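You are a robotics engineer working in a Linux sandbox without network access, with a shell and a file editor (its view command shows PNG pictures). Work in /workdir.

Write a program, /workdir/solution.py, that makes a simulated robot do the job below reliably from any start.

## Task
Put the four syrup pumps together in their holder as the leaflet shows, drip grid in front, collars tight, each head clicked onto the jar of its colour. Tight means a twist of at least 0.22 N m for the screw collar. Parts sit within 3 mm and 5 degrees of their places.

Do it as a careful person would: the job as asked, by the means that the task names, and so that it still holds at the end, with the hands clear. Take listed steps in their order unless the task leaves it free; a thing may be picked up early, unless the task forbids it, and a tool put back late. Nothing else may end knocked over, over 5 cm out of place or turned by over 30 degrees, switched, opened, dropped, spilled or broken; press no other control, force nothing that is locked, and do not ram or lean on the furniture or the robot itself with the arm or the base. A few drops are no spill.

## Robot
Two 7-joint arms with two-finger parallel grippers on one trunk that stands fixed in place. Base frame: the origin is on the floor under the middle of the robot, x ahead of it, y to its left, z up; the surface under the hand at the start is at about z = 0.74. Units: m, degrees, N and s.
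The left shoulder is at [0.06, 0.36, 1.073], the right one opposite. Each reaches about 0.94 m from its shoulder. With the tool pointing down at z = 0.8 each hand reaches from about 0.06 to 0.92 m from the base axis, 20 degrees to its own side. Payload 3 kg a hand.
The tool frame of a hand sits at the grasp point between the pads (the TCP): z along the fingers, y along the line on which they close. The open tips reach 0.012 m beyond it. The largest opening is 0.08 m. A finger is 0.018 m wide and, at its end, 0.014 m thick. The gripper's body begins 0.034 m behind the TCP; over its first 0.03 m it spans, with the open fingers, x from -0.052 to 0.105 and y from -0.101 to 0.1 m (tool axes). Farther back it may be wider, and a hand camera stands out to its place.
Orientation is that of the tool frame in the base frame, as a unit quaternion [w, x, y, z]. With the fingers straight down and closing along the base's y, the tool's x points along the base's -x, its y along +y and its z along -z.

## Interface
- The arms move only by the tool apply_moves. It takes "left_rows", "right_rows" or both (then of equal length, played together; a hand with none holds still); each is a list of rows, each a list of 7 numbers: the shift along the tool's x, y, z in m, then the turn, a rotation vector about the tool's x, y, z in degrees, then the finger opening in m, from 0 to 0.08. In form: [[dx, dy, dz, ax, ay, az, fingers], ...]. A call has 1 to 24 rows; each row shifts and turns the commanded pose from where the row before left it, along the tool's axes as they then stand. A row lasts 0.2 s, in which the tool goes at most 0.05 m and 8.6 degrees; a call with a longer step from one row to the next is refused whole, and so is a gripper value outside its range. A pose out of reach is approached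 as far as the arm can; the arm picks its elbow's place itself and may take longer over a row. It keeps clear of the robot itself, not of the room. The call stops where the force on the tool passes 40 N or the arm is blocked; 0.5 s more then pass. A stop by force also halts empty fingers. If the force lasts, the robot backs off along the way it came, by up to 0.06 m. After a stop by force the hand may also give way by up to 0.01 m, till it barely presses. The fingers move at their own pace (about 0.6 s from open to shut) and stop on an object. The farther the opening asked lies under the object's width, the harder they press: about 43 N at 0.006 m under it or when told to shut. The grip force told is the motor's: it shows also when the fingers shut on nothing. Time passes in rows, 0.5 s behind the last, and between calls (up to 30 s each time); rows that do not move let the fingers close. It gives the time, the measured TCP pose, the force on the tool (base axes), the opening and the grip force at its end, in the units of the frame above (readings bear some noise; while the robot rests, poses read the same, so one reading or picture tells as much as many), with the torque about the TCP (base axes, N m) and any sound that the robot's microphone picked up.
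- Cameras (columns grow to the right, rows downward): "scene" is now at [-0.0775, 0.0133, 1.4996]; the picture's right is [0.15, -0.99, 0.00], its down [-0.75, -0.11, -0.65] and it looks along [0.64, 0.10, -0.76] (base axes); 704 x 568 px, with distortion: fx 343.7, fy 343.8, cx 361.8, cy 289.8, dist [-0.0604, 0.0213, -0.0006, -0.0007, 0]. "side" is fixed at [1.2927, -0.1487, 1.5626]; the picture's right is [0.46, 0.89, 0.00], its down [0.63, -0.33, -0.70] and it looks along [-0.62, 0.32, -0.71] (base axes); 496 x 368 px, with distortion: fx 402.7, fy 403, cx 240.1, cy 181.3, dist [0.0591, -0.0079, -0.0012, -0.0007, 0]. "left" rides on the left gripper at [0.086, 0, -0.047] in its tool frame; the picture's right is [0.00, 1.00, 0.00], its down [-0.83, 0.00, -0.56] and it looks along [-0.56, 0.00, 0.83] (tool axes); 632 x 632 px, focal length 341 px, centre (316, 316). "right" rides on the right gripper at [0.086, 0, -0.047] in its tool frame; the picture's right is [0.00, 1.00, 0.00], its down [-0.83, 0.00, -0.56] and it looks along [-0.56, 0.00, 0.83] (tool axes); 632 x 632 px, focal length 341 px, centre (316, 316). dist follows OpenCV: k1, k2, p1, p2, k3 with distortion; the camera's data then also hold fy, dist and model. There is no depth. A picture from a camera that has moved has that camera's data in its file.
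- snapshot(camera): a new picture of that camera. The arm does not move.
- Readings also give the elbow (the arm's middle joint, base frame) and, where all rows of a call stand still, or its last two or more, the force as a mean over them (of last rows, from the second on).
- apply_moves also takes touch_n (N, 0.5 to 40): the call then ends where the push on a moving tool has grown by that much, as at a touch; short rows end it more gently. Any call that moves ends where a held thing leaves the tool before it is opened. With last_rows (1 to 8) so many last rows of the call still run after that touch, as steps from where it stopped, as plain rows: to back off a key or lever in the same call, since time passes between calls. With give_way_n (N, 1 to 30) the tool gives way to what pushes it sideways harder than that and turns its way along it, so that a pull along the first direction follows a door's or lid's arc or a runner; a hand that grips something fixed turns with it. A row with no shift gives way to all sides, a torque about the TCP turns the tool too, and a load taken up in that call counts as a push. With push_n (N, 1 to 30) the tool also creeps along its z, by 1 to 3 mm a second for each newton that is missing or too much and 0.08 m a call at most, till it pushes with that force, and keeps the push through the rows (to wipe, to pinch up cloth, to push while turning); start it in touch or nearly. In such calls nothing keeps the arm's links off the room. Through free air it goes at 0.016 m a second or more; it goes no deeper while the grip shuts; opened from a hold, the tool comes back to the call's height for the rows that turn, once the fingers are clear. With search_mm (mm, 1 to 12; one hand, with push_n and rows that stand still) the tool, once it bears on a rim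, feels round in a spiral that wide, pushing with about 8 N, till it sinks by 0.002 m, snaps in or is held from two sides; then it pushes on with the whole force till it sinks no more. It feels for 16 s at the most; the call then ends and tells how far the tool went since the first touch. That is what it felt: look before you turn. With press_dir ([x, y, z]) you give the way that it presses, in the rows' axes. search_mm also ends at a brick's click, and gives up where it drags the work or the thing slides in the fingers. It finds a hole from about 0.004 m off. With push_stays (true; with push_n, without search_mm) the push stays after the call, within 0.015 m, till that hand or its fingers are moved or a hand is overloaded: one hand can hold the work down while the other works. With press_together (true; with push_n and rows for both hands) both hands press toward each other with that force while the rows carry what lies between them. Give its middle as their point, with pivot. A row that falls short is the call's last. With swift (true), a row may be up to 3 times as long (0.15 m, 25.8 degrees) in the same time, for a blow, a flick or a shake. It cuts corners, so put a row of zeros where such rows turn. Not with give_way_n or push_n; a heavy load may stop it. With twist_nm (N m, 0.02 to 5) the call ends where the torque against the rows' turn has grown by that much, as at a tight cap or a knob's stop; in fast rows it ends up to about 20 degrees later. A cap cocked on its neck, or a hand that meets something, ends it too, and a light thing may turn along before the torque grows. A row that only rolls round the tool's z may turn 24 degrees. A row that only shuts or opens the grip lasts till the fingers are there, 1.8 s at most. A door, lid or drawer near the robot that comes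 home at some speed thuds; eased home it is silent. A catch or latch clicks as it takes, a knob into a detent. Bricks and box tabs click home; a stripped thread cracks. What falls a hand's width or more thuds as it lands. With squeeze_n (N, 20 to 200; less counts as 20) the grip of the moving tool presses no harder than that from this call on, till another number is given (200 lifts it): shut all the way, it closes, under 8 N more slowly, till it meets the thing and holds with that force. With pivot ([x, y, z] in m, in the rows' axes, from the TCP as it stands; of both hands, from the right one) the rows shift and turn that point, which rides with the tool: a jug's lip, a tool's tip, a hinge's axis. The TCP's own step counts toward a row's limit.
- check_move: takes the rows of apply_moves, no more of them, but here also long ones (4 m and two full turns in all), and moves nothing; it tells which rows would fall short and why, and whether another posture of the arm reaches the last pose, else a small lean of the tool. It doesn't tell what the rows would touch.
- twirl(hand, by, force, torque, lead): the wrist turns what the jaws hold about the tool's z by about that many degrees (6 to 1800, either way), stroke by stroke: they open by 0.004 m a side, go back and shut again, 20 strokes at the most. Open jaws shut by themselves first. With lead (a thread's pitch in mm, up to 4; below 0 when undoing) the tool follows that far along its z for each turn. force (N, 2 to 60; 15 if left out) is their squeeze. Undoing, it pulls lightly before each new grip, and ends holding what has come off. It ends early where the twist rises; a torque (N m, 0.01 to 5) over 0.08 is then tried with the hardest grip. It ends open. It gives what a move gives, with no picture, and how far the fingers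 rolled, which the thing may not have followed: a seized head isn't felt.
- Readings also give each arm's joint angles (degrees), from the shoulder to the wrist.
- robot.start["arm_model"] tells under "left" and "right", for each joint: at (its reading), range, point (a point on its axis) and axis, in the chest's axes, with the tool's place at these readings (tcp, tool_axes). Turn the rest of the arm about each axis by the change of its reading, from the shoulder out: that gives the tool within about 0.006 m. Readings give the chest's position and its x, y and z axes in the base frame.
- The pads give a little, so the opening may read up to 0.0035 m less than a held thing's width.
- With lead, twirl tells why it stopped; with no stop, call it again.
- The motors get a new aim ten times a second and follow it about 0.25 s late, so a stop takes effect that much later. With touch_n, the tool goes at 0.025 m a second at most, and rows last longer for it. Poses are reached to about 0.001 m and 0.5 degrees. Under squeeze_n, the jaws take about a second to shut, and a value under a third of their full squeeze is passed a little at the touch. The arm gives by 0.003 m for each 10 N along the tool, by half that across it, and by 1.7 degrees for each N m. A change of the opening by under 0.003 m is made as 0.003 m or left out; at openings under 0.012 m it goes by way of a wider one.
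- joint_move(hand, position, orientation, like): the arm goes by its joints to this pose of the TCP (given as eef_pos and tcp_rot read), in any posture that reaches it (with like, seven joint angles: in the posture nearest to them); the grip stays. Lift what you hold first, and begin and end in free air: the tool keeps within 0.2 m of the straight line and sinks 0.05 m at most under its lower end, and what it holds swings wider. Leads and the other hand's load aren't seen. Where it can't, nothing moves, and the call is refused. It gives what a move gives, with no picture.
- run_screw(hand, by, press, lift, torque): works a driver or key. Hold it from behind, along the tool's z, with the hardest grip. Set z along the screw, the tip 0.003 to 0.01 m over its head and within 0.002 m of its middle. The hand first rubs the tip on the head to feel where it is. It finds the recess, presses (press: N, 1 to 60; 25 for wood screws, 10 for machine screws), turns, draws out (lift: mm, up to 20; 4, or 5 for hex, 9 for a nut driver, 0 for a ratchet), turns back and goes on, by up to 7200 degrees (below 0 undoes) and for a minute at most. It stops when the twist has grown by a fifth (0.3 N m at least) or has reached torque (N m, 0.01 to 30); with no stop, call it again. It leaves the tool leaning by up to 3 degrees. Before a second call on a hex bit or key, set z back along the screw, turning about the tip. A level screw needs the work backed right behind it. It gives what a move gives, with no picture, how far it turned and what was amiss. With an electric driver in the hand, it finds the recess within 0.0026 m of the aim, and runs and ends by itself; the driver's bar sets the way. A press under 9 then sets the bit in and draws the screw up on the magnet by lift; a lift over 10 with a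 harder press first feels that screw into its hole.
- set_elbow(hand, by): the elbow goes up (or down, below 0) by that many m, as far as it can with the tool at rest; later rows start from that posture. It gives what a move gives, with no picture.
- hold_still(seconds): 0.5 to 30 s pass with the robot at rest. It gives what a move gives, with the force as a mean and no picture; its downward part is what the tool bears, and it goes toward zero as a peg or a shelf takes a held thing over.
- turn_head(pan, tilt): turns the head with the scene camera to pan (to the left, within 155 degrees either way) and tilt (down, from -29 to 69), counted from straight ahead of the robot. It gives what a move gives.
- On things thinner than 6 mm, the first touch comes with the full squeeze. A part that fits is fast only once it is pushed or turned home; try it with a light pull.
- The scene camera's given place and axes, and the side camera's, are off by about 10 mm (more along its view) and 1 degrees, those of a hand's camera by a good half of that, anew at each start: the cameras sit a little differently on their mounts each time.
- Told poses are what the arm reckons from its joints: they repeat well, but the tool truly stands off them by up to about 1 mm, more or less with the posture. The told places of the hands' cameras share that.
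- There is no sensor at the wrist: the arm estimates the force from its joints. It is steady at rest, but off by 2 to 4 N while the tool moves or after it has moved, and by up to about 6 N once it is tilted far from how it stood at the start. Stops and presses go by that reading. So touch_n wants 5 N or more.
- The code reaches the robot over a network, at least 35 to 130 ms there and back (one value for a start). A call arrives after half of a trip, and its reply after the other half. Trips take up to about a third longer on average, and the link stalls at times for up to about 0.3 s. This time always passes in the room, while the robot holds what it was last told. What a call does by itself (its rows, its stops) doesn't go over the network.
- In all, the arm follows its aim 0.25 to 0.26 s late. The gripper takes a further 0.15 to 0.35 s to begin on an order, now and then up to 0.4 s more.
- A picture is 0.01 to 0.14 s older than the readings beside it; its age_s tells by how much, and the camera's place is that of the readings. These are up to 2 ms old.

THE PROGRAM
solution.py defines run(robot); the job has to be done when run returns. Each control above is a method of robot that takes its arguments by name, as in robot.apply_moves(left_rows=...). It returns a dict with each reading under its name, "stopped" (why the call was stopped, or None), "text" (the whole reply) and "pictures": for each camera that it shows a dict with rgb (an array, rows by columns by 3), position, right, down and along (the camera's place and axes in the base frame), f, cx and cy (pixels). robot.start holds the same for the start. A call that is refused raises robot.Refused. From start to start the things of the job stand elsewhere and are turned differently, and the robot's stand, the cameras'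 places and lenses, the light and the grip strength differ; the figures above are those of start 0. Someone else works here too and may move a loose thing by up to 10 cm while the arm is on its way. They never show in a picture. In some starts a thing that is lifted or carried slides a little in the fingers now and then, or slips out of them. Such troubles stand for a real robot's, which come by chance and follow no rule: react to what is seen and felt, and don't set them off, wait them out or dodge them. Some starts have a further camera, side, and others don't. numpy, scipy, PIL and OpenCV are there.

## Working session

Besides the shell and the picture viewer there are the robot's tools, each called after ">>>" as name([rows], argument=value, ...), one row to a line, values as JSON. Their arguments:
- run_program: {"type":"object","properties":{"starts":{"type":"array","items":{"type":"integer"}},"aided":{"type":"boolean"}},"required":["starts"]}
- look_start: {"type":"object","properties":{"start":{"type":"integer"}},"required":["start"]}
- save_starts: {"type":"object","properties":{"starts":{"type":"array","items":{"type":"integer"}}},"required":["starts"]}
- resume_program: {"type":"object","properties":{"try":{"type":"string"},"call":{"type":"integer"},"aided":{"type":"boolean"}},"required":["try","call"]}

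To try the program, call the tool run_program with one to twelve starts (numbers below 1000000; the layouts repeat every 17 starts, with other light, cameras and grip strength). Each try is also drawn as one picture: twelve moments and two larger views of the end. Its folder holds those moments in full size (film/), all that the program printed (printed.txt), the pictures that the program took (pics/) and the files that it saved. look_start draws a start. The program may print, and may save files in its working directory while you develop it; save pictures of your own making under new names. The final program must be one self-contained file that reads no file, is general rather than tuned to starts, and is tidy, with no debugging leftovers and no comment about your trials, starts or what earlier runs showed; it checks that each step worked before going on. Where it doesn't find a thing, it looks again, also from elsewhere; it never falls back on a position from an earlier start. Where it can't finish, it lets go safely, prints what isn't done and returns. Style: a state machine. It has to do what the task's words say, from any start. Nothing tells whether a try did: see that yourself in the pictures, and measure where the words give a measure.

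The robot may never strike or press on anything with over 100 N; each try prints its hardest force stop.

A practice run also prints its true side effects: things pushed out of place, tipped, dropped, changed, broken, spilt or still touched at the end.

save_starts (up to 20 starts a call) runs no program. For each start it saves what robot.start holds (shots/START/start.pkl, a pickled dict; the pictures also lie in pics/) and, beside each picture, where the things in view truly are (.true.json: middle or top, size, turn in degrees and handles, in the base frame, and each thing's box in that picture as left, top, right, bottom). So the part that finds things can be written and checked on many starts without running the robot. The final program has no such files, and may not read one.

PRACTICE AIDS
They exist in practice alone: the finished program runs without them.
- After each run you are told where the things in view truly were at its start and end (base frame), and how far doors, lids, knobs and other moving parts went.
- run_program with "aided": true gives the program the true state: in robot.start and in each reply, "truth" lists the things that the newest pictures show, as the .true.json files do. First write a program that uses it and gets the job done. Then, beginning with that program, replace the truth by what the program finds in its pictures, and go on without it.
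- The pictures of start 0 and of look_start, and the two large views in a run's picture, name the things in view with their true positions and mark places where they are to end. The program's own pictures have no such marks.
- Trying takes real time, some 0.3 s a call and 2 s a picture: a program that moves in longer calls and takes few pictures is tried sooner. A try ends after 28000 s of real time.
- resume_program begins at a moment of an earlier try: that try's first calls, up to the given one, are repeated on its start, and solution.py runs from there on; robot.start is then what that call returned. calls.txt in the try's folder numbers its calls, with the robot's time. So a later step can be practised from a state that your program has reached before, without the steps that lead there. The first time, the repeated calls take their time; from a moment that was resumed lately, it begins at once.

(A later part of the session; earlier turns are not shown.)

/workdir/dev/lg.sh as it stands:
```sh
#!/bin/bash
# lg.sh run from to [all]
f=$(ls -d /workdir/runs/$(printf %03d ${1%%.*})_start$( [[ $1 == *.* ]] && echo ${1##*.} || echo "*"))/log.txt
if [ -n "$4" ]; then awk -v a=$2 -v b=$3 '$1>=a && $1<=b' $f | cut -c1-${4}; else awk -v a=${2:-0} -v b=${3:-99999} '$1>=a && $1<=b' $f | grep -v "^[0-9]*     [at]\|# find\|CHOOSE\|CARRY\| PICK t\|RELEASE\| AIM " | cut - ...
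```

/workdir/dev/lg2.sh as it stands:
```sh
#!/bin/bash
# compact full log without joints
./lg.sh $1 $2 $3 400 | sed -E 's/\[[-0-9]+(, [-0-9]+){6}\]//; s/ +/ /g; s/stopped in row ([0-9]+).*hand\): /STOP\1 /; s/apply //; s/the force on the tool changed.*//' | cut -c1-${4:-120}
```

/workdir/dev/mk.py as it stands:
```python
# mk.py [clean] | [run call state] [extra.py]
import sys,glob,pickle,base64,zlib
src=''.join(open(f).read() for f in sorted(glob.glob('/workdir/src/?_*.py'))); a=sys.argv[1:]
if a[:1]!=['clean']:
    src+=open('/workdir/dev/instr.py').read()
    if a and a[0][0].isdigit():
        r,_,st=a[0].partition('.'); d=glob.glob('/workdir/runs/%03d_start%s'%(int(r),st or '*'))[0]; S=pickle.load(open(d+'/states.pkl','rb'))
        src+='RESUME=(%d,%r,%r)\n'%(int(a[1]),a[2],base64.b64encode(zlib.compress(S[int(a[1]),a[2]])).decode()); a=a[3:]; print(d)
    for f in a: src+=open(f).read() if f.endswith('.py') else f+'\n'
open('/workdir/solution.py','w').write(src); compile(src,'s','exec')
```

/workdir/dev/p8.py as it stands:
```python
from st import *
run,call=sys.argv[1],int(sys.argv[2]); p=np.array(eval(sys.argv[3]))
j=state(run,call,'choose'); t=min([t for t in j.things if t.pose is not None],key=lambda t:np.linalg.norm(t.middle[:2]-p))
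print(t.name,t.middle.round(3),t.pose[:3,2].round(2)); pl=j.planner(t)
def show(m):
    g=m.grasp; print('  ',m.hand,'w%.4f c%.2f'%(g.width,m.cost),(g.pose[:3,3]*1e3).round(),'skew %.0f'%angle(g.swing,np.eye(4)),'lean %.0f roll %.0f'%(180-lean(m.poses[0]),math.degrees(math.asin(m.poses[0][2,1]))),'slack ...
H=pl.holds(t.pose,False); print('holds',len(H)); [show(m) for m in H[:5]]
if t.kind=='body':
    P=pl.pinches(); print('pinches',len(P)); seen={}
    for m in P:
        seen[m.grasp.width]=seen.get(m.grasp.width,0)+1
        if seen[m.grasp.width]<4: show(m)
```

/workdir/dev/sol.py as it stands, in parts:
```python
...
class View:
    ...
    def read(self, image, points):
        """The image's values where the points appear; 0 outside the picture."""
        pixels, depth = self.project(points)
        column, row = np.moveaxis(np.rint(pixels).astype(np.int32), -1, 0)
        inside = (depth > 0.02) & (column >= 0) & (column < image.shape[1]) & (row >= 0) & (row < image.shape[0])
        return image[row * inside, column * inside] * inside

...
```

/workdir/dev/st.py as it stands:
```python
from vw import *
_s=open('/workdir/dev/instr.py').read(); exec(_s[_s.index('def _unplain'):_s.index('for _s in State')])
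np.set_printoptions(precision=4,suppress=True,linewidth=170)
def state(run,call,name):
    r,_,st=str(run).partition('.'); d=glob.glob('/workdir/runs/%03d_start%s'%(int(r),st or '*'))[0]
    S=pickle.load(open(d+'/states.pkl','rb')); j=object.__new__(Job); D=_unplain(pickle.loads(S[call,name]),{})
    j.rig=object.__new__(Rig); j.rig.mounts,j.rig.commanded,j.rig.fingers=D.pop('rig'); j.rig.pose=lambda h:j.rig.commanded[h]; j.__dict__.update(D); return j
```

>>> resume_program(try="runs/036_start10", call=1042, aided=true)

```text
start 10: the program ran to its end; ended at 2150 s after 10 calls; force stops 0; side effects: none; picture: runs/037_start10/film.png
truly, at the start (base frame, m): drip grid middle [0.755, 0.15, 0.75], turned -90.0 degrees; strawberry syrup jar middle [0.866, 0.436, 0.792], turned 15.0 degrees; pump body middle [0.46, 0.011, 0.752], turned 173.0 degrees; pineapple syrup jar middle [0.73, 0.403, 0.792], turned 58.0 degrees; pump body middle [0.653, -0.068, 0.758], turned 103.0 degrees; mint syrup jar middle [0.823, 0.568, 0.792], turned 105.0 degrees; pump body middle [0.755, -0.28, 0.758], turned 100.0 degrees; grape syrup jar middle [0.723, 0.494, 0.792], turned -83.0 degrees; pump body middle [0.797, -0.387, 0.752], turned -108.0 degrees; screw collar middle [0.583, -0.077, 0.749], turned -63.0 degrees; red pump head middle [0.46, 0.419, 0.754], turned -70.0 degrees; screw collar middle [0.524, -0.171, 0.749], turned -156.0 degrees; yellow pump head middle [0.619, 0.603, 0.754], turned -76.0 degrees; screw collar middle [0.526, -0.329, 0.749], turned 37.0 degrees; green pump head middle [0.493, 0.291, 0.754], turned -110.0 degrees; screw collar middle [0.679, -0.28, 0.749], turned -89.0 degrees
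truly, at the end (base frame, m): drip grid middle [0.584, 0.151, 0.754], turned -90.0 degrees; strawberry syrup jar middle [0.656, 0.285, 0.796], turned 91.0 degrees; pump body middle [0.655, 0.015, 0.825], turned -167.0 degrees; pineapple syrup jar middle [0.655, 0.195, 0.796], turned 88.0 degrees; pump body middle [0.656, 0.284, 0.825], turned -176.0 degrees; mint syrup jar middle [0.655, 0.105, 0.796], turned 91.0 degrees; pump body middle [0.655, 0.195, 0.825], turned 13.0 degrees; grape syrup jar middle [0.656, 0.014, 0.796], turned -90.0 degrees; pump body middle [0.655, 0.104, 0.825], turned 31.0 degrees; screw collar middle [0.655, 0.195, 0.844], turned -69.0 degrees; red pump head middle [0.634, 0.284, 0.894], turned -90.0 degrees; screw collar middle [0.656, 0.014, 0.844], turned -180.0 degrees; yellow pump head middle [0.633, 0.194, 0.894], turned -89.0 degrees; screw collar middle [0.656, 0.285, 0.844], turned 156.0 degrees; green pump head middle [0.536, 0.161, 0.754], turned -10.0 degrees; screw collar middle [0.655, 0.105, 0.844], turned -121.0 degrees
True 22.65706904301297
Not done: green head not fitted
calls 1052 t 2150 real 34 cpu 18
```

```bash
cd /workdir/dev; ./lg2.sh 37.10 1040 1060 150 | head -20; python mk.py 'def HOOK(j):
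    r=j.release
    def release(): r(); return State.END
    j.release=release; j.recover=lambda:State.END'; python smoke.py | head -1
```

```text
1044 CHOOSE t2135
1044 plan SWIVEL left yellow head [0.656 0.195 0.897] lean0 c0.0 [ 0. 0. 17.] skew0 yellow c0.0 cpu0
1044 SWIVEL t2135 left yellow head
1045 l 5 [0.6553, 0.1944, 0.9665] [-1.4, -0.2, 2.4] 0.0464 
1046 l 18 T8 [0.6557, 0.1951, 0.8964] [-2.6, 0.0, 1.7] 0.0464 
1047 l 1 [0.6556, 0.1952, 0.8967] [-2.3, 0.0, 2.5] 0.0321 
1048 l 12 [0.6555, 0.1953, 0.8964] [-2.3, -1.3, 0.5] 0.0321 
1048 RELEASE t2146 left yellow head
1049 l 1 [0.6556, 0.1953, 0.8964] [-2.1, -1.3, 0.5] 0.0559 
1050 l 9 [0.6554, 0.1946, 0.9666] [0.2, -1.5, -1.2] 0.0559 
1052 CHOOSE t2150
1052 plan PICK right green head [0.529 0.14 0.767] lean30 c1.5 [-0. -4. 1.] skew0 None c2.8 cpu15
smoke ok
```

>>> run_program(starts=[3,20,37], aided=true)

```text
start 3: the program ran to its end; ended at 108 s after 60 calls; force stops 0; side effects: none; picture: runs/038_start3/film.png
truly, at the start (base frame, m): drip grid middle [0.752, 0.075, 0.75], turned -92.0 degrees; strawberry syrup jar middle [0.823, 0.34, 0.792], turned 54.0 degrees; pump body middle [0.67, -0.096, 0.777], turned 31.0 degrees; pineapple syrup jar middle [0.719, 0.305, 0.792], turned -111.0 degrees; pump body middle [0.508, -0.482, 0.752], turned 70.0 degrees; mint syrup jar middle [0.784, 0.471, 0.792], turned -104.0 degrees; pump body middle [0.917, -0.235, 0.752], turned -114.0 degrees; grape syrup jar middle [0.702, 0.434, 0.792], turned -92.0 degrees; pump body middle [0.587, 0.058, 0.756], turned 8.0 degrees; screw collar middle [0.506, -0.184, 0.749], turned -61.0 degrees; red pump head middle [0.541, 0.362, 0.754], turned -94.0 degrees; screw collar middle [0.529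, -0.257, 0.749], turned 171.0 degrees; yellow pump head middle [0.665, 0.542, 0.754], turned 137.0 degrees; screw collar middle [0.578, -0.391, 0.749], turned 130.0 degrees; green pump head middle [0.451, 0.242, 0.754], turned -68.0 degrees; screw collar middle [0.766, -0.374, 0.749], turned -82.0 degrees
truly, at the end (base frame, m): drip grid middle [0.752, 0.075, 0.75], turned -92.0 degrees; strawberry syrup jar middle [0.823, 0.34, 0.792], turned 54.0 degrees; pump body middle [0.67, -0.096, 0.777], turned 31.0 degrees; pineapple syrup jar middle [0.719, 0.305, 0.792], turned -111.0 degrees; pump body middle [0.508, -0.482, 0.752], turned 70.0 degrees; mint syrup jar middle [0.784, 0.471, 0.792], turned -104.0 degrees; pump body middle [0.44, 0.0, 0.752], turned -109.0 degrees; grape syrup jar middle [0.702, 0.434, 0.792], turned -92.0 degrees; pump body middle [0.587, 0.058, 0.756], turned 8.0 degrees; screw collar middle [0.506, -0.184, 0.749], turned -61.0 degrees; red pump head middle [0.541, 0.362, 0.754], turned -94.0 degrees; screw collar middle [0.529, -0.257, 0.749], turned 171.0 degrees; yellow pump head middle [0.665, 0.542, 0.754], turned 137.0 degrees; screw collar middle [0.578, -0.391, 0.749], turned 130.0 degrees; green pump head middle [0.451, 0.242, 0.754], turned -68.0 degrees; screw collar middle [0.766, -0.374, 0.749], turned -82.0 degrees
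Not done: grid not fitted, red jar not fitted, yellow jar not fitted, green jar not fitted, purple jar not fitted, body not fitted, body not fitted, body not fitted, body not fitted, collar not fitted, collar not fitted, collar not fitted, collar not fitted, red head not fitted, yellow head not fitted, green head not fitted, purple head not fitted
calls 60 t 107 real 183 cpu 71

start 20: the program ran to its end; ended at 100 s after 58 calls; force stops 0; side effects: none; picture: runs/038_start20/film.png
truly, at the start (base frame, m): drip grid middle [0.752, 0.075, 0.75], turned -92.0 degrees; strawberry syrup jar middle [0.823, 0.34, 0.792], turned 54.0 degrees; pump body middle [0.67, -0.096, 0.777], turned 31.0 degrees; pineapple syrup jar middle [0.719, 0.305, 0.792], turned -111.0 degrees; pump body middle [0.508, -0.482, 0.752], turned 70.0 degrees; mint syrup jar middle [0.784, 0.471, 0.792], turned -104.0 degrees; pump body middle [0.917, -0.235, 0.752], turned -114.0 degrees; grape syrup jar middle [0.702, 0.434, 0.792], turned -92.0 degrees; pump body middle [0.587, 0.058, 0.756], turned 8.0 degrees; screw collar middle [0.506, -0.184, 0.749], turned -61.0 degrees; red pump head middle [0.541, 0.362, 0.754], turned -94.0 degrees; screw collar middle [0.529, -0.257, 0.749], turned 171.0 degrees; yellow pump head middle [0.665, 0.542, 0.754], turned 137.0 degrees; screw collar middle [0.578, -0.391, 0.749], turned 130.0 degrees; green pump head middle [0.451, 0.242, 0.754], turned -68.0 degrees; screw collar middle [0.766, -0.374, 0.749], turned -82.0 degrees
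truly, at the end (base frame, m): drip grid middle [0.752, 0.075, 0.75], turned -92.0 degrees; strawberry syrup jar middle [0.823, 0.34, 0.792], turned 54.0 degrees; pump body middle [0.441, -0.001, 0.752], turned 36.0 degrees; pineapple syrup jar middle [0.719, 0.305, 0.792], turned -111.0 degrees; pump body middle [0.508, -0.482, 0.752], turned 70.0 degrees; mint syrup jar middle [0.784, 0.471, 0.792], turned -104.0 degrees; pump body middle [0.917, -0.235, 0.752], turned -114.0 degrees; grape syrup jar middle [0.702, 0.434, 0.792], turned -92.0 degrees; pump body middle [0.587, 0.058, 0.756], turned 8.0 degrees; screw collar middle [0.506, -0.184, 0.749], turned -61.0 degrees; red pump head middle [0.541, 0.362, 0.754], turned -94.0 degrees; screw collar middle [0.529, -0.257, 0.749], turned 171.0 degrees; yellow pump head middle [0.665, 0.542, 0.754], turned 137.0 degrees; screw collar middle [0.578, -0.391, 0.749], turned 130.0 degrees; green pump head middle [0.451, 0.242, 0.754], turned -68.0 degrees; screw collar middle [0.766, -0.374, 0.749], turned -82.0 degrees
Not done: grid not fitted, red jar not fitted, yellow jar not fitted, green jar not fitted, purple jar not fitted, body not fitted, body not fitted, body not fitted, body not fitted, collar not fitted, collar not fitted, collar not fitted, collar not fitted, red head not fitted, yellow head not fitted, green head not fitted, purple head not fitted
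calls 58 t 100 real 134 cpu 30

start 37: the program ran to its end; ended at 104 s after 60 calls; force stops 0; side effects: none; picture: runs/038_start37/film.png
truly, at the start (base frame, m): drip grid middle [0.752, 0.075, 0.75], turned -92.0 degrees; strawberry syrup jar middle [0.823, 0.34, 0.792], turned 54.0 degrees; pump body middle [0.67, -0.096, 0.777], turned 31.0 degrees; pineapple syrup jar middle [0.719, 0.305, 0.792], turned -111.0 degrees; pump body middle [0.508, -0.482, 0.752], turned 70.0 degrees; mint syrup jar middle [0.784, 0.471, 0.792], turned -104.0 degrees; pump body middle [0.917, -0.235, 0.752], turned -114.0 degrees; grape syrup jar middle [0.702, 0.434, 0.792], turned -92.0 degrees; pump body middle [0.587, 0.058, 0.756], turned 8.0 degrees; screw collar middle [0.506, -0.184, 0.749], turned -61.0 degrees; red pump head middle [0.541, 0.362, 0.754], turned -94.0 degrees; screw collar middle [0.529, -0.257, 0.749], turned 171.0 degrees; yellow pump head middle [0.665, 0.542, 0.754], turned 137.0 degrees; screw collar middle [0.578, -0.391, 0.749], turned 130.0 degrees; green pump head middle [0.451, 0.242, 0.754], turned -68.0 degrees; screw collar middle [0.766, -0.374, 0.749], turned -82.0 degrees
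truly, at the end (base frame, m): drip grid middle [0.752, 0.075, 0.75], turned -92.0 degrees; strawberry syrup jar middle [0.823, 0.34, 0.792], turned 54.0 degrees; pump body middle [0.67, -0.096, 0.777], turned 31.0 degrees; pineapple syrup jar middle [0.719, 0.305, 0.792], turned -111.0 degrees; pump body middle [0.508, -0.482, 0.752], turned 70.0 degrees; mint syrup jar middle [0.784, 0.471, 0.792], turned -104.0 degrees; pump body middle [0.442, 0.0, 0.752], turned -109.0 degrees; grape syrup jar middle [0.702, 0.434, 0.792], turned -92.0 degrees; pump body middle [0.587, 0.058, 0.756], turned 8.0 degrees; screw collar middle [0.506, -0.184, 0.749], turned -61.0 degrees; red pump head middle [0.541, 0.362, 0.754], turned -94.0 degrees; screw collar middle [0.529, -0.257, 0.749], turned 171.0 degrees; yellow pump head middle [0.665, 0.542, 0.754], turned 137.0 degrees; screw collar middle [0.578, -0.391, 0.749], turned 130.0 degrees; green pump head middle [0.451, 0.242, 0.754], turned -68.0 degrees; screw collar middle [0.766, -0.374, 0.749], turned -82.0 degrees
Not done: grid not fitted, red jar not fitted, yellow jar not fitted, green jar not fitted, purple jar not fitted, body not fitted, body not fitted, body not fitted, body not fitted, collar not fitted, collar not fitted, collar not fitted, collar not fitted, red head not fitted, yellow head not fitted, green head not fitted, purple head not fitted
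calls 60 t 104 real 162 cpu 45
```

```bash
cd /workdir/dev; grep -h "plan PICK" ../runs/038*/log.txt | cut -c1-130; python p8.py 38.20 37 "(0.917,-0.235)"; grep "find body" ../runs/038*/log.txt | cut -c1-220
```

```text
37   plan PICK left body [ 0.658 -0.076  0.802] lean1 c1.3 [24.  0. 16.] skew0 None c1.8 cpu2
37   plan PICK right body [ 0.891 -0.236  0.776] lean37 c4.3 [ 20. -12.  16.] skew4 None c5.0 cpu11
37   plan PICK right body [ 0.891 -0.236  0.776] lean37 c4.3 [ 20. -12.  16.] skew4 None c5.0 cpu11
body [ 0.917 -0.235  0.753] [-0.89  0.44  0.13]
holds 0
pinches 15
   right w0.0030 c4.31 [ 20. -12.  16.] skew 5 lean 35 roll 7 slack 0.017 gap 0.0055 tips 0.0185
   right w0.0030 c4.32 [ 20. -12.  16.] skew 5 lean 36 roll 7 slack 0.016 gap 0.0046 tips 0.0182
   right w0.0030 c4.37 [ 20. -13.  16.] skew 5 lean 37 roll 7 slack 0.016 gap 0.0039 tips 0.0178
   right w0.0114 c4.86 [ 7. -1. 58.] skew 35 lean 25 roll -13 slack 0.027 gap 0.0042 tips 0.0065
   right w0.0114 c5.03 [ 7. -1. 57.] skew 35 lean 26 roll -13 slack 0.027 gap 0.0039 tips 0.0058
   right w0.0114 c5.06 [ 7. -2. 57.] skew 34 lean 26 roll -17 slack 0.027 gap 0.0048 tips 0.0042
../runs/038_start20/log.txt:37   # find body [(0.88, 0.666, -0.089, 0.778, 89), (0.88, 0.91, -0.232, 0.754, 83), (0.79, 0.515, -0.485, 0.754, 83), (0.75, 0.588, 0.05, 0.758, 83)]
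../runs/038_start3/log.txt:37   # find body [(0.89, 0.91, -0.232, 0.753, 82), (0.86, 0.666, -0.089, 0.777, 89), (0.86, 0.515, -0.485, 0.754, 83), (0.74, 0.588, 0.05, 0.757, 83)]
../runs/038_start37/log.txt:37   # find body [(0.88, 0.91, -0.231, 0.753, 82), (0.87, 0.666, -0.089, 0.777, 89), (0.86, 0.515, -0.485, 0.754, 83), (0.76, 0.587, 0.05, 0.757, 83)]
```

```bash
cd /workdir; sed -n 30,172p src/b_vision.py; cat src/c_calib.py
```

```text
    def __init__(self, picture, hand, tool, opening, mounts):
        self.rgb = cv2.GaussianBlur(picture["rgb"], (0, 0), 0.6)
        self.hand, self.tool, self.opening, self.mounts = hand, tool, opening, mounts
        axes = np.array([picture["right"], picture["down"], picture["along"]]).T
        self.told = make_pose(picture["position"], Rotation.from_matrix(axes).as_matrix())
        self.focal, self.centre = picture["f"], np.array([picture["cx"], picture["cy"]]) - 0.5
        self.update()

    def update(self):
        """Takes up the calibration and masks out the hand itself."""
        self.pose = self.told @ self.mounts.get(self.hand, np.eye(4))
        border = 5 if self.hand in self.mounts else 35
        self.free = np.ones(self.rgb.shape[:2], np.uint8)
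        for low, high in finger_boxes(self.opening) + HAND_BOXES[:1]:
            self.paint(self.free, apply(self.tool, list(itertools.product(*zip(low, high)))), 0)
        self.free = cv2.erode(self.free, np.ones((2 * border + 1, 2 * border + 1), np.uint8))

    def project(self, points):
        local = (points - self.pose[:3, 3]) @ self.pose[:3, :3]
        depth = np.maximum(local[..., 2], 1e-3)
        return local[..., :2] / depth[..., None] * self.focal + self.centre, depth

    def paint(self, image, points, value):
        pixels, depth = self.project(points)
        if (depth > 0.01).sum() > 2:
            cv2.fillConvexPoly(image, cv2.convexHull(pixels[depth > 0.01].round().astype(np.int32)), value)

    def read(self, image, points):
        """The image's values where the points appear; 0 outside the picture."""
        pixels, depth = self.project(points)
        column, row = np.moveaxis(np.rint(pixels).astype(np.int32), -1, 0)
        inside = (depth > 0.02) & (column >= 0) & (column < image.shape[1]) & (row >= 0) & (row < image.shape[0])
        return image[row * inside, column * inside] * inside

    def flatten(self, image, corner, size):
        """The image's values on a level grid of cells that begins at the corner."""
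        lens = np.array([[self.focal, 0, self.centre[0]], [0, self.focal, self.centre[1]], [0, 0, 1]])
        mapping = lens @ self.pose[:3, :3].T @ np.c_[CELL * Y, CELL * X, corner - self.pose[:3, 3]]
        ahead = mapping[2, 0] * np.arange(size[1]) + mapping[2, 1] * np.arange(size[0])[:, None] + mapping[2, 2] > 0.02
        return cv2.warpPerspective(image, mapping, size[::-1], flags=cv2.INTER_NEAREST | cv2.WARP_INVERSE_MAP) * ahead

    def labels(self, known):
        """Each pixel's place in LABELS.  White on the leaflet or a jar tells nothing, and on the
        holder only what is lighter than its grey counts as white."""
        hsv = cv2.cvtColor(self.rgb.astype(np.float32) / 255, cv2.COLOR_RGB2HSV)
        scores = [np.full(hsv.shape[:2], 0.45, np.float32)] + [likeness(hsv, colour) for colour in LABELS[2:]]
        labels = (np.argmax(scores, axis=0) + 1).astype(np.uint8) * self.free
        white = labels == LABELS.index("white")
        for thing in known:
            if thing.kind in ("leaflet", "jar", "holder"):
                covered = np.zeros_like(labels)
                self.paint(covered, apply(thing.pose, thing.shape.cloud), 1)
                covered = white & (covered > 0)
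                if thing.kind != "holder":
                    labels[covered] = LABELS.index("unseen")
                elif covered.any():
                    grey = np.median(hsv[covered, 2])
                    labels[covered & (hsv[..., 2] < 1.15 * grey)] = LABELS.index("other" if grey < 0.65 else "unseen")
        return labels


# ---------------------------------------------------------------- outlines

SPANS = (0.008, 0.005, 0.003, 0.002)  # how far from an outline its edges are looked for, round by round


def outline(view, thing, pose, others):
    """The points of a thing's outline that the view should show: place, direction and colour."""
    eye = apply(inverse(pose), view.pose[:3, 3])
    edges, colours = [np.zeros((0, 4, 3))], []
    for solid in thing.shape.solids:
        if solid.colour:
            facing = np.einsum("nkj,nj->nk", solid.edges[:, 2:], eye - solid.edges[:, 0]) > 0
            edge = solid.edges[facing[:, 0] != facing[:, 1]]
            edge = edge[view.read(view.free, apply(pose, edge[:, 0])) > 0]
            beside = edge[:, 0] + 0.001 * unit(edge[:, 2] + edge[:, 3])
            for other in thing.shape.solids:
                if other is not solid and other.colour and len(edge):
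                    clear = other.entry(eye, beside) > (1 if solid.marking else 1000)
                    edge, beside = edge[clear], beside[clear]
            edges.append(edge)
            colours += [solid.colour] * len(edge)
    edge, colours = np.vstack(edges), np.array(colours)
    points = apply(pose, edge[:, 0])
    outward = unit(np.cross(edge[:, 1], edge[:, 0] - eye))
    outward *= np.sign(np.sum(outward * (edge[:, 2] + edge[:, 3]), axis=1))[:, None]
    shown = ~hidden(view, points, others)
    return points[shown], outward[shown] @ pose[:3, :3].T, colours[shown]


def hidden(view, points, things):
    """Which points lie behind one of the things."""
    behind, eye = np.zeros(len(points), bool), view.pose[:3, 3]
    rays = unit(points - eye)
    for thing in things:
        near = np.linalg.norm(np.cross(rays, thing.middle - eye), axis=1) < thing.shape.radius
        if near.any():
            local = inverse(thing.pose)
            start, ends = apply(local, eye), apply(local, points[near])
            reach = 1 - 0.004 / np.linalg.norm(ends - start, axis=1)
            behind[near] |= np.any([solid.entry(start, ends) < reach for solid in thing.shape.solids], axis=0)
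    return behind


def bare_share(view, thing, others):
    """The share of a thing's place in a view that shows the bare table instead."""
    points = apply(thing.pose, thing.shape.scatter(0.002, 1))
    points = points[(view.read(view.free, points) > 0) & ~hidden(view, points, others)]
    return np.sum(view.read(view.labels([]), points) == LABELS.index("wood")) / (len(points) + 10)


def find_edges(view, points, outward, colours, span):
    """Looks across the outline for the edge of its colour, up to span away.  Gives how far out it
    lies, in m, how clear it is, from 0 to 1, and the size of a pixel there."""
    pixels, depth = view.project(points)
    across = unit((outward @ view.pose[:3, :3])[:, :2])
    pixel = 0.001 / np.maximum(np.sum((view.project(points + 0.001 * outward)[0] - pixels) * across, axis=1), 0.05)
    reach = np.clip(span / pixel, 2.5, 45)
    steps = np.arange(-math.ceil(reach.max()) - 3, math.ceil(reach.max()) + 4)
    where = (pixels[:, None] + steps[:, None] * across[:, None]).astype(np.float32)
    rgb = cv2.remap(view.rgb, where, None, cv2.INTER_LINEAR, borderMode=cv2.BORDER_REPLICATE).astype(np.float32) / 255
    free = cv2.remap(view.free, where, None, cv2.INTER_NEAREST)
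    hsv = cv2.cvtColor(rgb, cv2.COLOR_RGB2HSV)
    like = np.zeros(free.shape)
    for colour in set(colours):
        like[colours == colour] = likeness(hsv[colours == colour], colour)
    slope = np.linalg.norm(rgb[:, 2:] - rgb[:, :-2], axis=2)
    before, here, after = slope[:, 1:-3], slope[:, 2:-2], slope[:, 3:-1]
    inside = np.maximum(like[:, :-6], like[:, 1:-5])
    outside = np.minimum(like[:, 5:-1], like[:, 6:])
    clarity = here / (here + 0.04) * inside * (1 - 0.5 * outside) * free[:, 3:-3] * (here >= np.maximum(before, after))
    far = abs(steps[3:-3]) / reach[:, None]
    best = np.arange(len(points)), (clarity * (1 - 0.3 * far ** 2) * (far <= 1)).argmax(1)
    between = 0.5 * (after - before)[best] / np.maximum((2 * here - before - after)[best], 1e-4)
    return (steps[3:-3][best[1]] + between.clip(-0.5, 0.5)) * pixel, (clarity * (far <= 1))[best], pixel


@dataclass
class Fit:
    pose: np.ndarray
    quality: float  # the share of the outline in view that is really there
    count: int  # the points of the outline in view



# ---------------------------------------------------------------- calibration

def match_features(views):
    """Rows of two views' numbers and of the rays, in their cameras' axes, to a feature in both."""
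    sift, features, rows = cv2.SIFT_create(2000, contrastThreshold=0.015), [], [np.zeros((0, 8))]
    for number, view in enumerate(views):
        keys, marks = sift.detectAndCompute(cv2.cvtColor(view.rgb, cv2.COLOR_RGB2GRAY), view.free)
        if len(keys) > 10:
            rays = np.c_[(np.array([key.pt for key in keys]) - 0.25 - view.centre) / view.focal, np.ones(len(keys))]
            features.append((number, rays, np.sqrt(marks / np.maximum(marks.sum(1, keepdims=True), 1))))
    for (i, rays_i, marks_i), (j, rays_j, marks_j) in itertools.combinations(features, 2):
        gaps = 1 - marks_i @ marks_j.T
        partner, (best, second) = gaps.argmin(1), np.partition(gaps, 1, axis=1)[:, :2].T
        good = (gaps.argmin(0)[partner] == np.arange(len(partner))) & (best < 0.64 * second)
        rows.append(np.c_[np.tile((i, j), (good.sum(), 1)), rays_i[good], rays_j[partner[good]]])
    return np.vstack(rows)


def sight_pads(views):
    """Where a camera has its hand's grasp point, in its own axes, from the open finger pads."""
    view = copy.copy(views[0])
    view.rgb = np.median([other.rgb for other in views], axis=0).astype(np.uint8)
    view.free = np.ones_like(view.free)
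    fit = fit_outline(Thing("open pads"), view.tool, [view], [], (0.005,) * 3 + (0,) * 3, (0.004, 0.002, 0.001, 0.001))
    return apply(inverse(view.pose), fit.pose[:3, 3]) if fit.quality > 0.6 else None


def calibrate(views, mounts):
    """Finds how the hand cameras sit on their mounts: rays to the same feature must meet, and the
    finger pads must appear where they are.  Gives the rays' typical miss in pixels."""
    told, sides = np.array([view.told for view in views]), [HANDS.index(view.hand) for view in views]
    own = {hand: [view for view in views if view.hand == hand] for hand in HANDS}

    def misses(values, pairs):
        poses = told @ np.array([twist(values[:6]), twist(values[6:])])[sides]
        first, second = poses[pairs[:, 0].astype(int)], poses[pairs[:, 1].astype(int)]
        a = np.einsum("nij,nj->ni", first[:, :3, :3], pairs[:, 2:5])
        b = np.einsum("nij,nj->ni", second[:, :3, :3], pairs[:, 5:])
        base, normal = second[:, :3, 3] - first[:, :3, 3], np.cross(a, b)
        size = np.maximum(np.linalg.norm(normal, axis=1), 1e-9)
        depths = np.array([np.sum(np.cross(base, ray) * normal, axis=1) / size ** 2 for ray in (a, b)])
        return np.sum(base * normal, axis=1) / size / np.maximum(np.hypot(*depths), 1e-3) * views[0].focal, depths

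    def residuals(values, pairs, pads, width):
        miss = misses(values, pairs)[0] / width
        off = [apply(own[hand][0].told @ twist(mount), pads[hand]) - own[hand][0].tool[:3, 3]
               for hand, mount in zip(HANDS, values.reshape(2, 6)) if pads.get(hand) is not None]
        return np.r_[np.sign(miss) * np.sqrt(np.log1p(miss ** 2)), values / 0.01, np.ravel(off) / 5e-5]

    pairs, values, pads = match_features(views), np.zeros(12), {}
    miss, depths = misses(values, pairs)
    pairs = pairs[(abs(miss) < 25) & (depths.min(0) > 0.1) & (depths.max(0) < 1.2)]
    for width in (5.0, 1.5, 0.7):
        values = least_squares(residuals, values, x_scale=0.01, args=(pairs, pads, width)).x
        mounts.update(zip(HANDS, (twist(values[:6]), twist(values[6:]))))
        for view in views:
            view.update()
        pads = {hand: sight_pads(own[hand]) for hand in HANDS} if width < 2 else {}
    return float(np.median(abs(misses(values, pairs)[0]))) if len(pairs) > 100 else math.inf
```

```bash
cd /workdir; for n in 120 125 130; do cat src/*.py | awk -v n=$n 'length>n' | wc -l; done; cat src/*.py | awk 'length>130' | cut -c1-150; cat > dev/unused.py <<'EOF'
import ast,glob,collections,re
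src=''.join(open(f).read() for f in sorted(glob.glob('/workdir/src/?_*.py'))); T=ast.parse(src)
loads=collections.Counter([n.id for n in ast.walk(T) if isinstance(n,ast.Name) and isinstance(n.ctx,ast.Load)]+[n.attr for n in ast.walk(T) if isinstance(n,ast.Attribute) and isinstance(n.ctx,ast.Load)])
defs=[n.name for n in ast.walk(T) if isinstance(n,(ast.FunctionDef,ast.ClassDef))]+[(a.asname or a.name) for n in ast.walk(T) if isinstance(n,(ast.Import,ast.ImportFrom)) for a in n.names]+[n.attr for n in ast.walk(T) if isinstance(n,ast.Attribute) and isinstance(n.ctx,ast.Store)]
defs+=[m.id for n in T.body if isinstance(n,ast.Assign) for t in n.targets for m in ast.walk(t) if isinstance(m,ast.Name)]
print('unused:',sorted({d for d in defs if not loads[d] and not loads[d.upper()] and not d.startswith('__')}))
for f in ast.walk(T):
    if isinstance(f,ast.FunctionDef):
        L={n.id for n in ast.walk(f) if isinstance(n,ast.Name) and isinstance(n.ctx,ast.Load)}
        S={n.id for n in ast.walk(f) if isinstance(n,ast.Name) and isinstance(n.ctx,ast.Store)}|{a.arg for a in f.args.args}
        u=S-L-{'_','self'}
        if u: print(f.name,u)
import builtins
allS={n.id for n in ast.walk(T) if isinstance(n,ast.Name) and isinstance(n.ctx,ast.Store)}|{n.arg for n in ast.walk(T) if isinstance(n,ast.arg)}|set(defs)|set(dir(builtins))|{n.name for n in ast.walk(T) if isinstance(n,ast.ExceptHandler)}
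print('undefined:',{n.id for n in ast.walk(T) if isinstance(n,ast.Name)}-allS)
EOF
python dev/unused.py
```

```text
41
13
3
        if not (best.quality > 0.2 and merit(best) < 0.75 or thing.kind == "head" or thing.kind == "jar" and lean(best.pose) > 10):
        self.rig.follow(placing.hand, [shift(z=placing.aim[2, 3] - self.rig.pose(placing.hand)[2, 3]) @ self.rig.pose(placing.hand)], SLOW)
            more, tight = self.rig.twirl(move.hand, 360, float(np.clip(1000 * room, 0.01, 3)), TORQUE if rolled < 1400 else LEAST_TORQUE)
unused: []
find_edges {'depth'}
undefined: set()
```

```bash
cd /workdir; awk 'length>120{print substr(FILENAME,5,1) FNR ":" $0}' src/*.py
```

```text
a179:        skin = np.vstack([chance.choice(part, 300) for solid in self.solids if not solid.marking and solid.colour != "metal"
a230:    "collar": Shape(lathe([(0, 0.022), (0.0175, 0.022)], "black"), lathe([(0.0175, 0.022), (COLLAR_TOP, 0.0205)], "metal"),
d13:ON_TOP = {kind: [shift(z=top) @ turn(X, 180)] for kind, top in (("jar", JAR_TOP), ("collar", COLLAR_TOP), ("head", HEAD_TOP))}
d107:            around, room = (ndimage.uniform_filter(grid.astype(np.float32), (25, 25, 1)) for grid in (share, ~self.taken))
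d148:    if thing.kind != "body" and not 3 < lean(pose) < 177 and abs(apply(pose, thing.shape.corners)[:, 2].min() - TABLE_Z) < 0.002:
d205:        if not (best.quality > 0.2 and merit(best) < 0.75 or thing.kind == "head" or thing.kind == "jar" and lean(best.pose) > 10):
d207:        rough = max((fit_loose(thing, best.pose @ change, views, known, SPANS[1:2]) for change in look_alikes(thing)), key=merit)
d223:    return max(two.shape.depth(apply(inverse(two.pose) @ one.pose, np.vstack([one.shape.cloud, one.shape.middle]))).max()
e28:        return origin + rotation @ self.tool[:3, 3], rotation @ self.tool[:3, :3], np.stack(points, 1), np.stack(axes, 1)
e133:SEAT_Z = {"grid": FLOOR, "jar": FLOOR, "body": 0.093, "collar": 0.101, "head": 0.140}  # a collar's on the thread's start
e154:    sites = ((0.051, 0.0114, 0.0, (0, 0.003)), (0.055, 0.0114, 0.5, (0, 0.003)), (-0.001, 0.022, 0.0, (0.002, 0.004, 0.007)),
e195:                yield Grasp(pose @ downward((0, 0, 0), 0, pitch), width, cost + 25 * abs(aside) + abs(roll) / 6, slack=slack)
e205:    pitches = [sign * pitch for sign in (-1, 1) for pitch in (30, 40, 45, 50, 60, 70, 80, 90, 105, 120, 130, 135, 150, 170)]
e233:    return [replace(grasp, pose=turn(Z, yaw) @ grasp.pose) for grasp in found if spares(name, grasp.pose, grasp.width + 0.005)
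e249:             (3.6, 2.5, -4.2, 4), (4.2, 2.5, -4.2, 0), (4.2, 2, -7, 0), (0, 0, -12, 0))  # mm from the rim's corner, lean
e256:    return [shift(*ahead * front + up * Z) @ target for ahead, up in ((0.003, 0.04), (0.003, GRID_DROP), (0, GRID_DROP))]
e264:    return inverse(target) @ shift(z=TABLE_Z - apply(leaning, thing.shape.corners)[:, 2].min()) @ leaning if by else np.eye(4)
e269:    return [[LYING]] if kind == "body" else [[np.eye(4)], ON_SIDE[kind], ON_TOP[kind]] if kind in ON_TOP else [[np.eye(4)]]
e362:                best = self.rank([move for move in self.takes(pose, tried) if self.arms[move.hand].might_reach(move.poses[0])
f9:SURVEY = ((0.46, 0.48, 1.08, 0, -15), (0.46, 0.17, 1.08, 0, -15), (0.68, 0.15, 1.08, 0, -10), (0.68, 0.48, 1.08, 0, -10),
f10:          (0.74, 0.40, 1.08, -80, 0), (0.76, 0.33, 1.08, -170, 0), (0.72, 0.17, 1.06, -120, -5), (0.58, 0.17, 1.06, -60, 0),
f26:    marks = np.cumsum([0] + [max(distance(a, b) / step, angle(a, b) / degrees, 1e-6) for a, b in itertools.pairwise(poses)])
f69:            rows[f"{hand}_rows"] = [[*step[:3, 3].tolist(), *Rotation.from_matrix(step[:3, :3]).as_rotvec(True).tolist(),
f99:        return any(self.play({hand: rows[first:first + MOST_ROWS]}, **options) for first in range(0, len(rows), MOST_ROWS))
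f108:        self.call("apply_moves", **{f"{hand}_rows": [[0] * 6 + [float(self.fingers[hand])]] * 10}, push_n=force, press_dir=down)
f138:        return [View(self.robot.snapshot(camera=hand)["pictures"][hand], hand, self.pose(hand), self.opening(hand), self.mounts)
g22:    SURVEY, CHOOSE, PICK, CARRY, AIM, FIT, RELEASE, SLIDE, SETTLE, TIGHTEN, CLICK, SWIVEL, RECOVER, FINISH, END = range(15)
g74:                + [f"{thing.name} not fast" for thing in self.unfastened()] + [f"{thing.name} askew" for thing in self.askew()])
g77:        pose = self.holder.pose @ (shift(TRAY_MIDDLE, 0, FLOOR) if kind == "grid" else shift(0, POCKETS[seat], SEAT_Z[kind]))
g126:                    for seat, pose in self.free_seats(thing) if thing.kind in STEPS and self.holder.pose is not None else ():
g127:                        if distance(pose, fit.pose) < seat_play(thing) and lean(fit.pose) < (12 if seat == "tray" else 6):
g133:        free = (0.002, 0.002, 0, 0, 0, 1) if thing.kind == "grid" and thing in self.fast else (0.003, 0.003, 0.003, 3, 3, 3)
g161:            if thing not in self.seats and thing.kind not in FIXTURES and distance_over_table(thing.pose, view.tool) < 0.2:
g178:                     for slide, swing, spans in ((0.001, 2, FINE_SPANS), (0.004, 6, (0.012, 0.008, 0.005, *FINE_SPANS)))]
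g213:                planned, actual = self.arms[hand].forward(np.array([self.posture(hand), self.rig.joints(hand)]))[2][:, 3, 2]
g328:            for self.move, self.placing in self.planner(head).direct(head.pose, [(self.seats[head], self.seat_of(head))]):
g438:        self.rig.follow(placing.hand, [shift(z=placing.aim[2, 3] - self.rig.pose(placing.hand)[2, 3]) @ self.rig.pose(placing.hand)], SLOW)
g457:        return (not self.rig.push(hand, poses[1:2], 0.003, touch_n=8) and not self.rig.push(hand, poses[2:], 0.002, touch_n=30)
g517:                self.drag([home + step * long * along + side * wide * front for step in (0, 1, -1, 0) for side in (0, 1, -1, 0)])
g530:            more, tight = self.rig.twirl(move.hand, 360, float(np.clip(1000 * room, 0.01, 3)), TORQUE if rolled < 1400 else LEAST_TORQUE)
g559:        self.rig.push(move.hand, [make_pose(move.poses[0][:3, 3], self.placing.home[:3, :3])], 0.002, twist_nm=LEAST_TORQUE)
```

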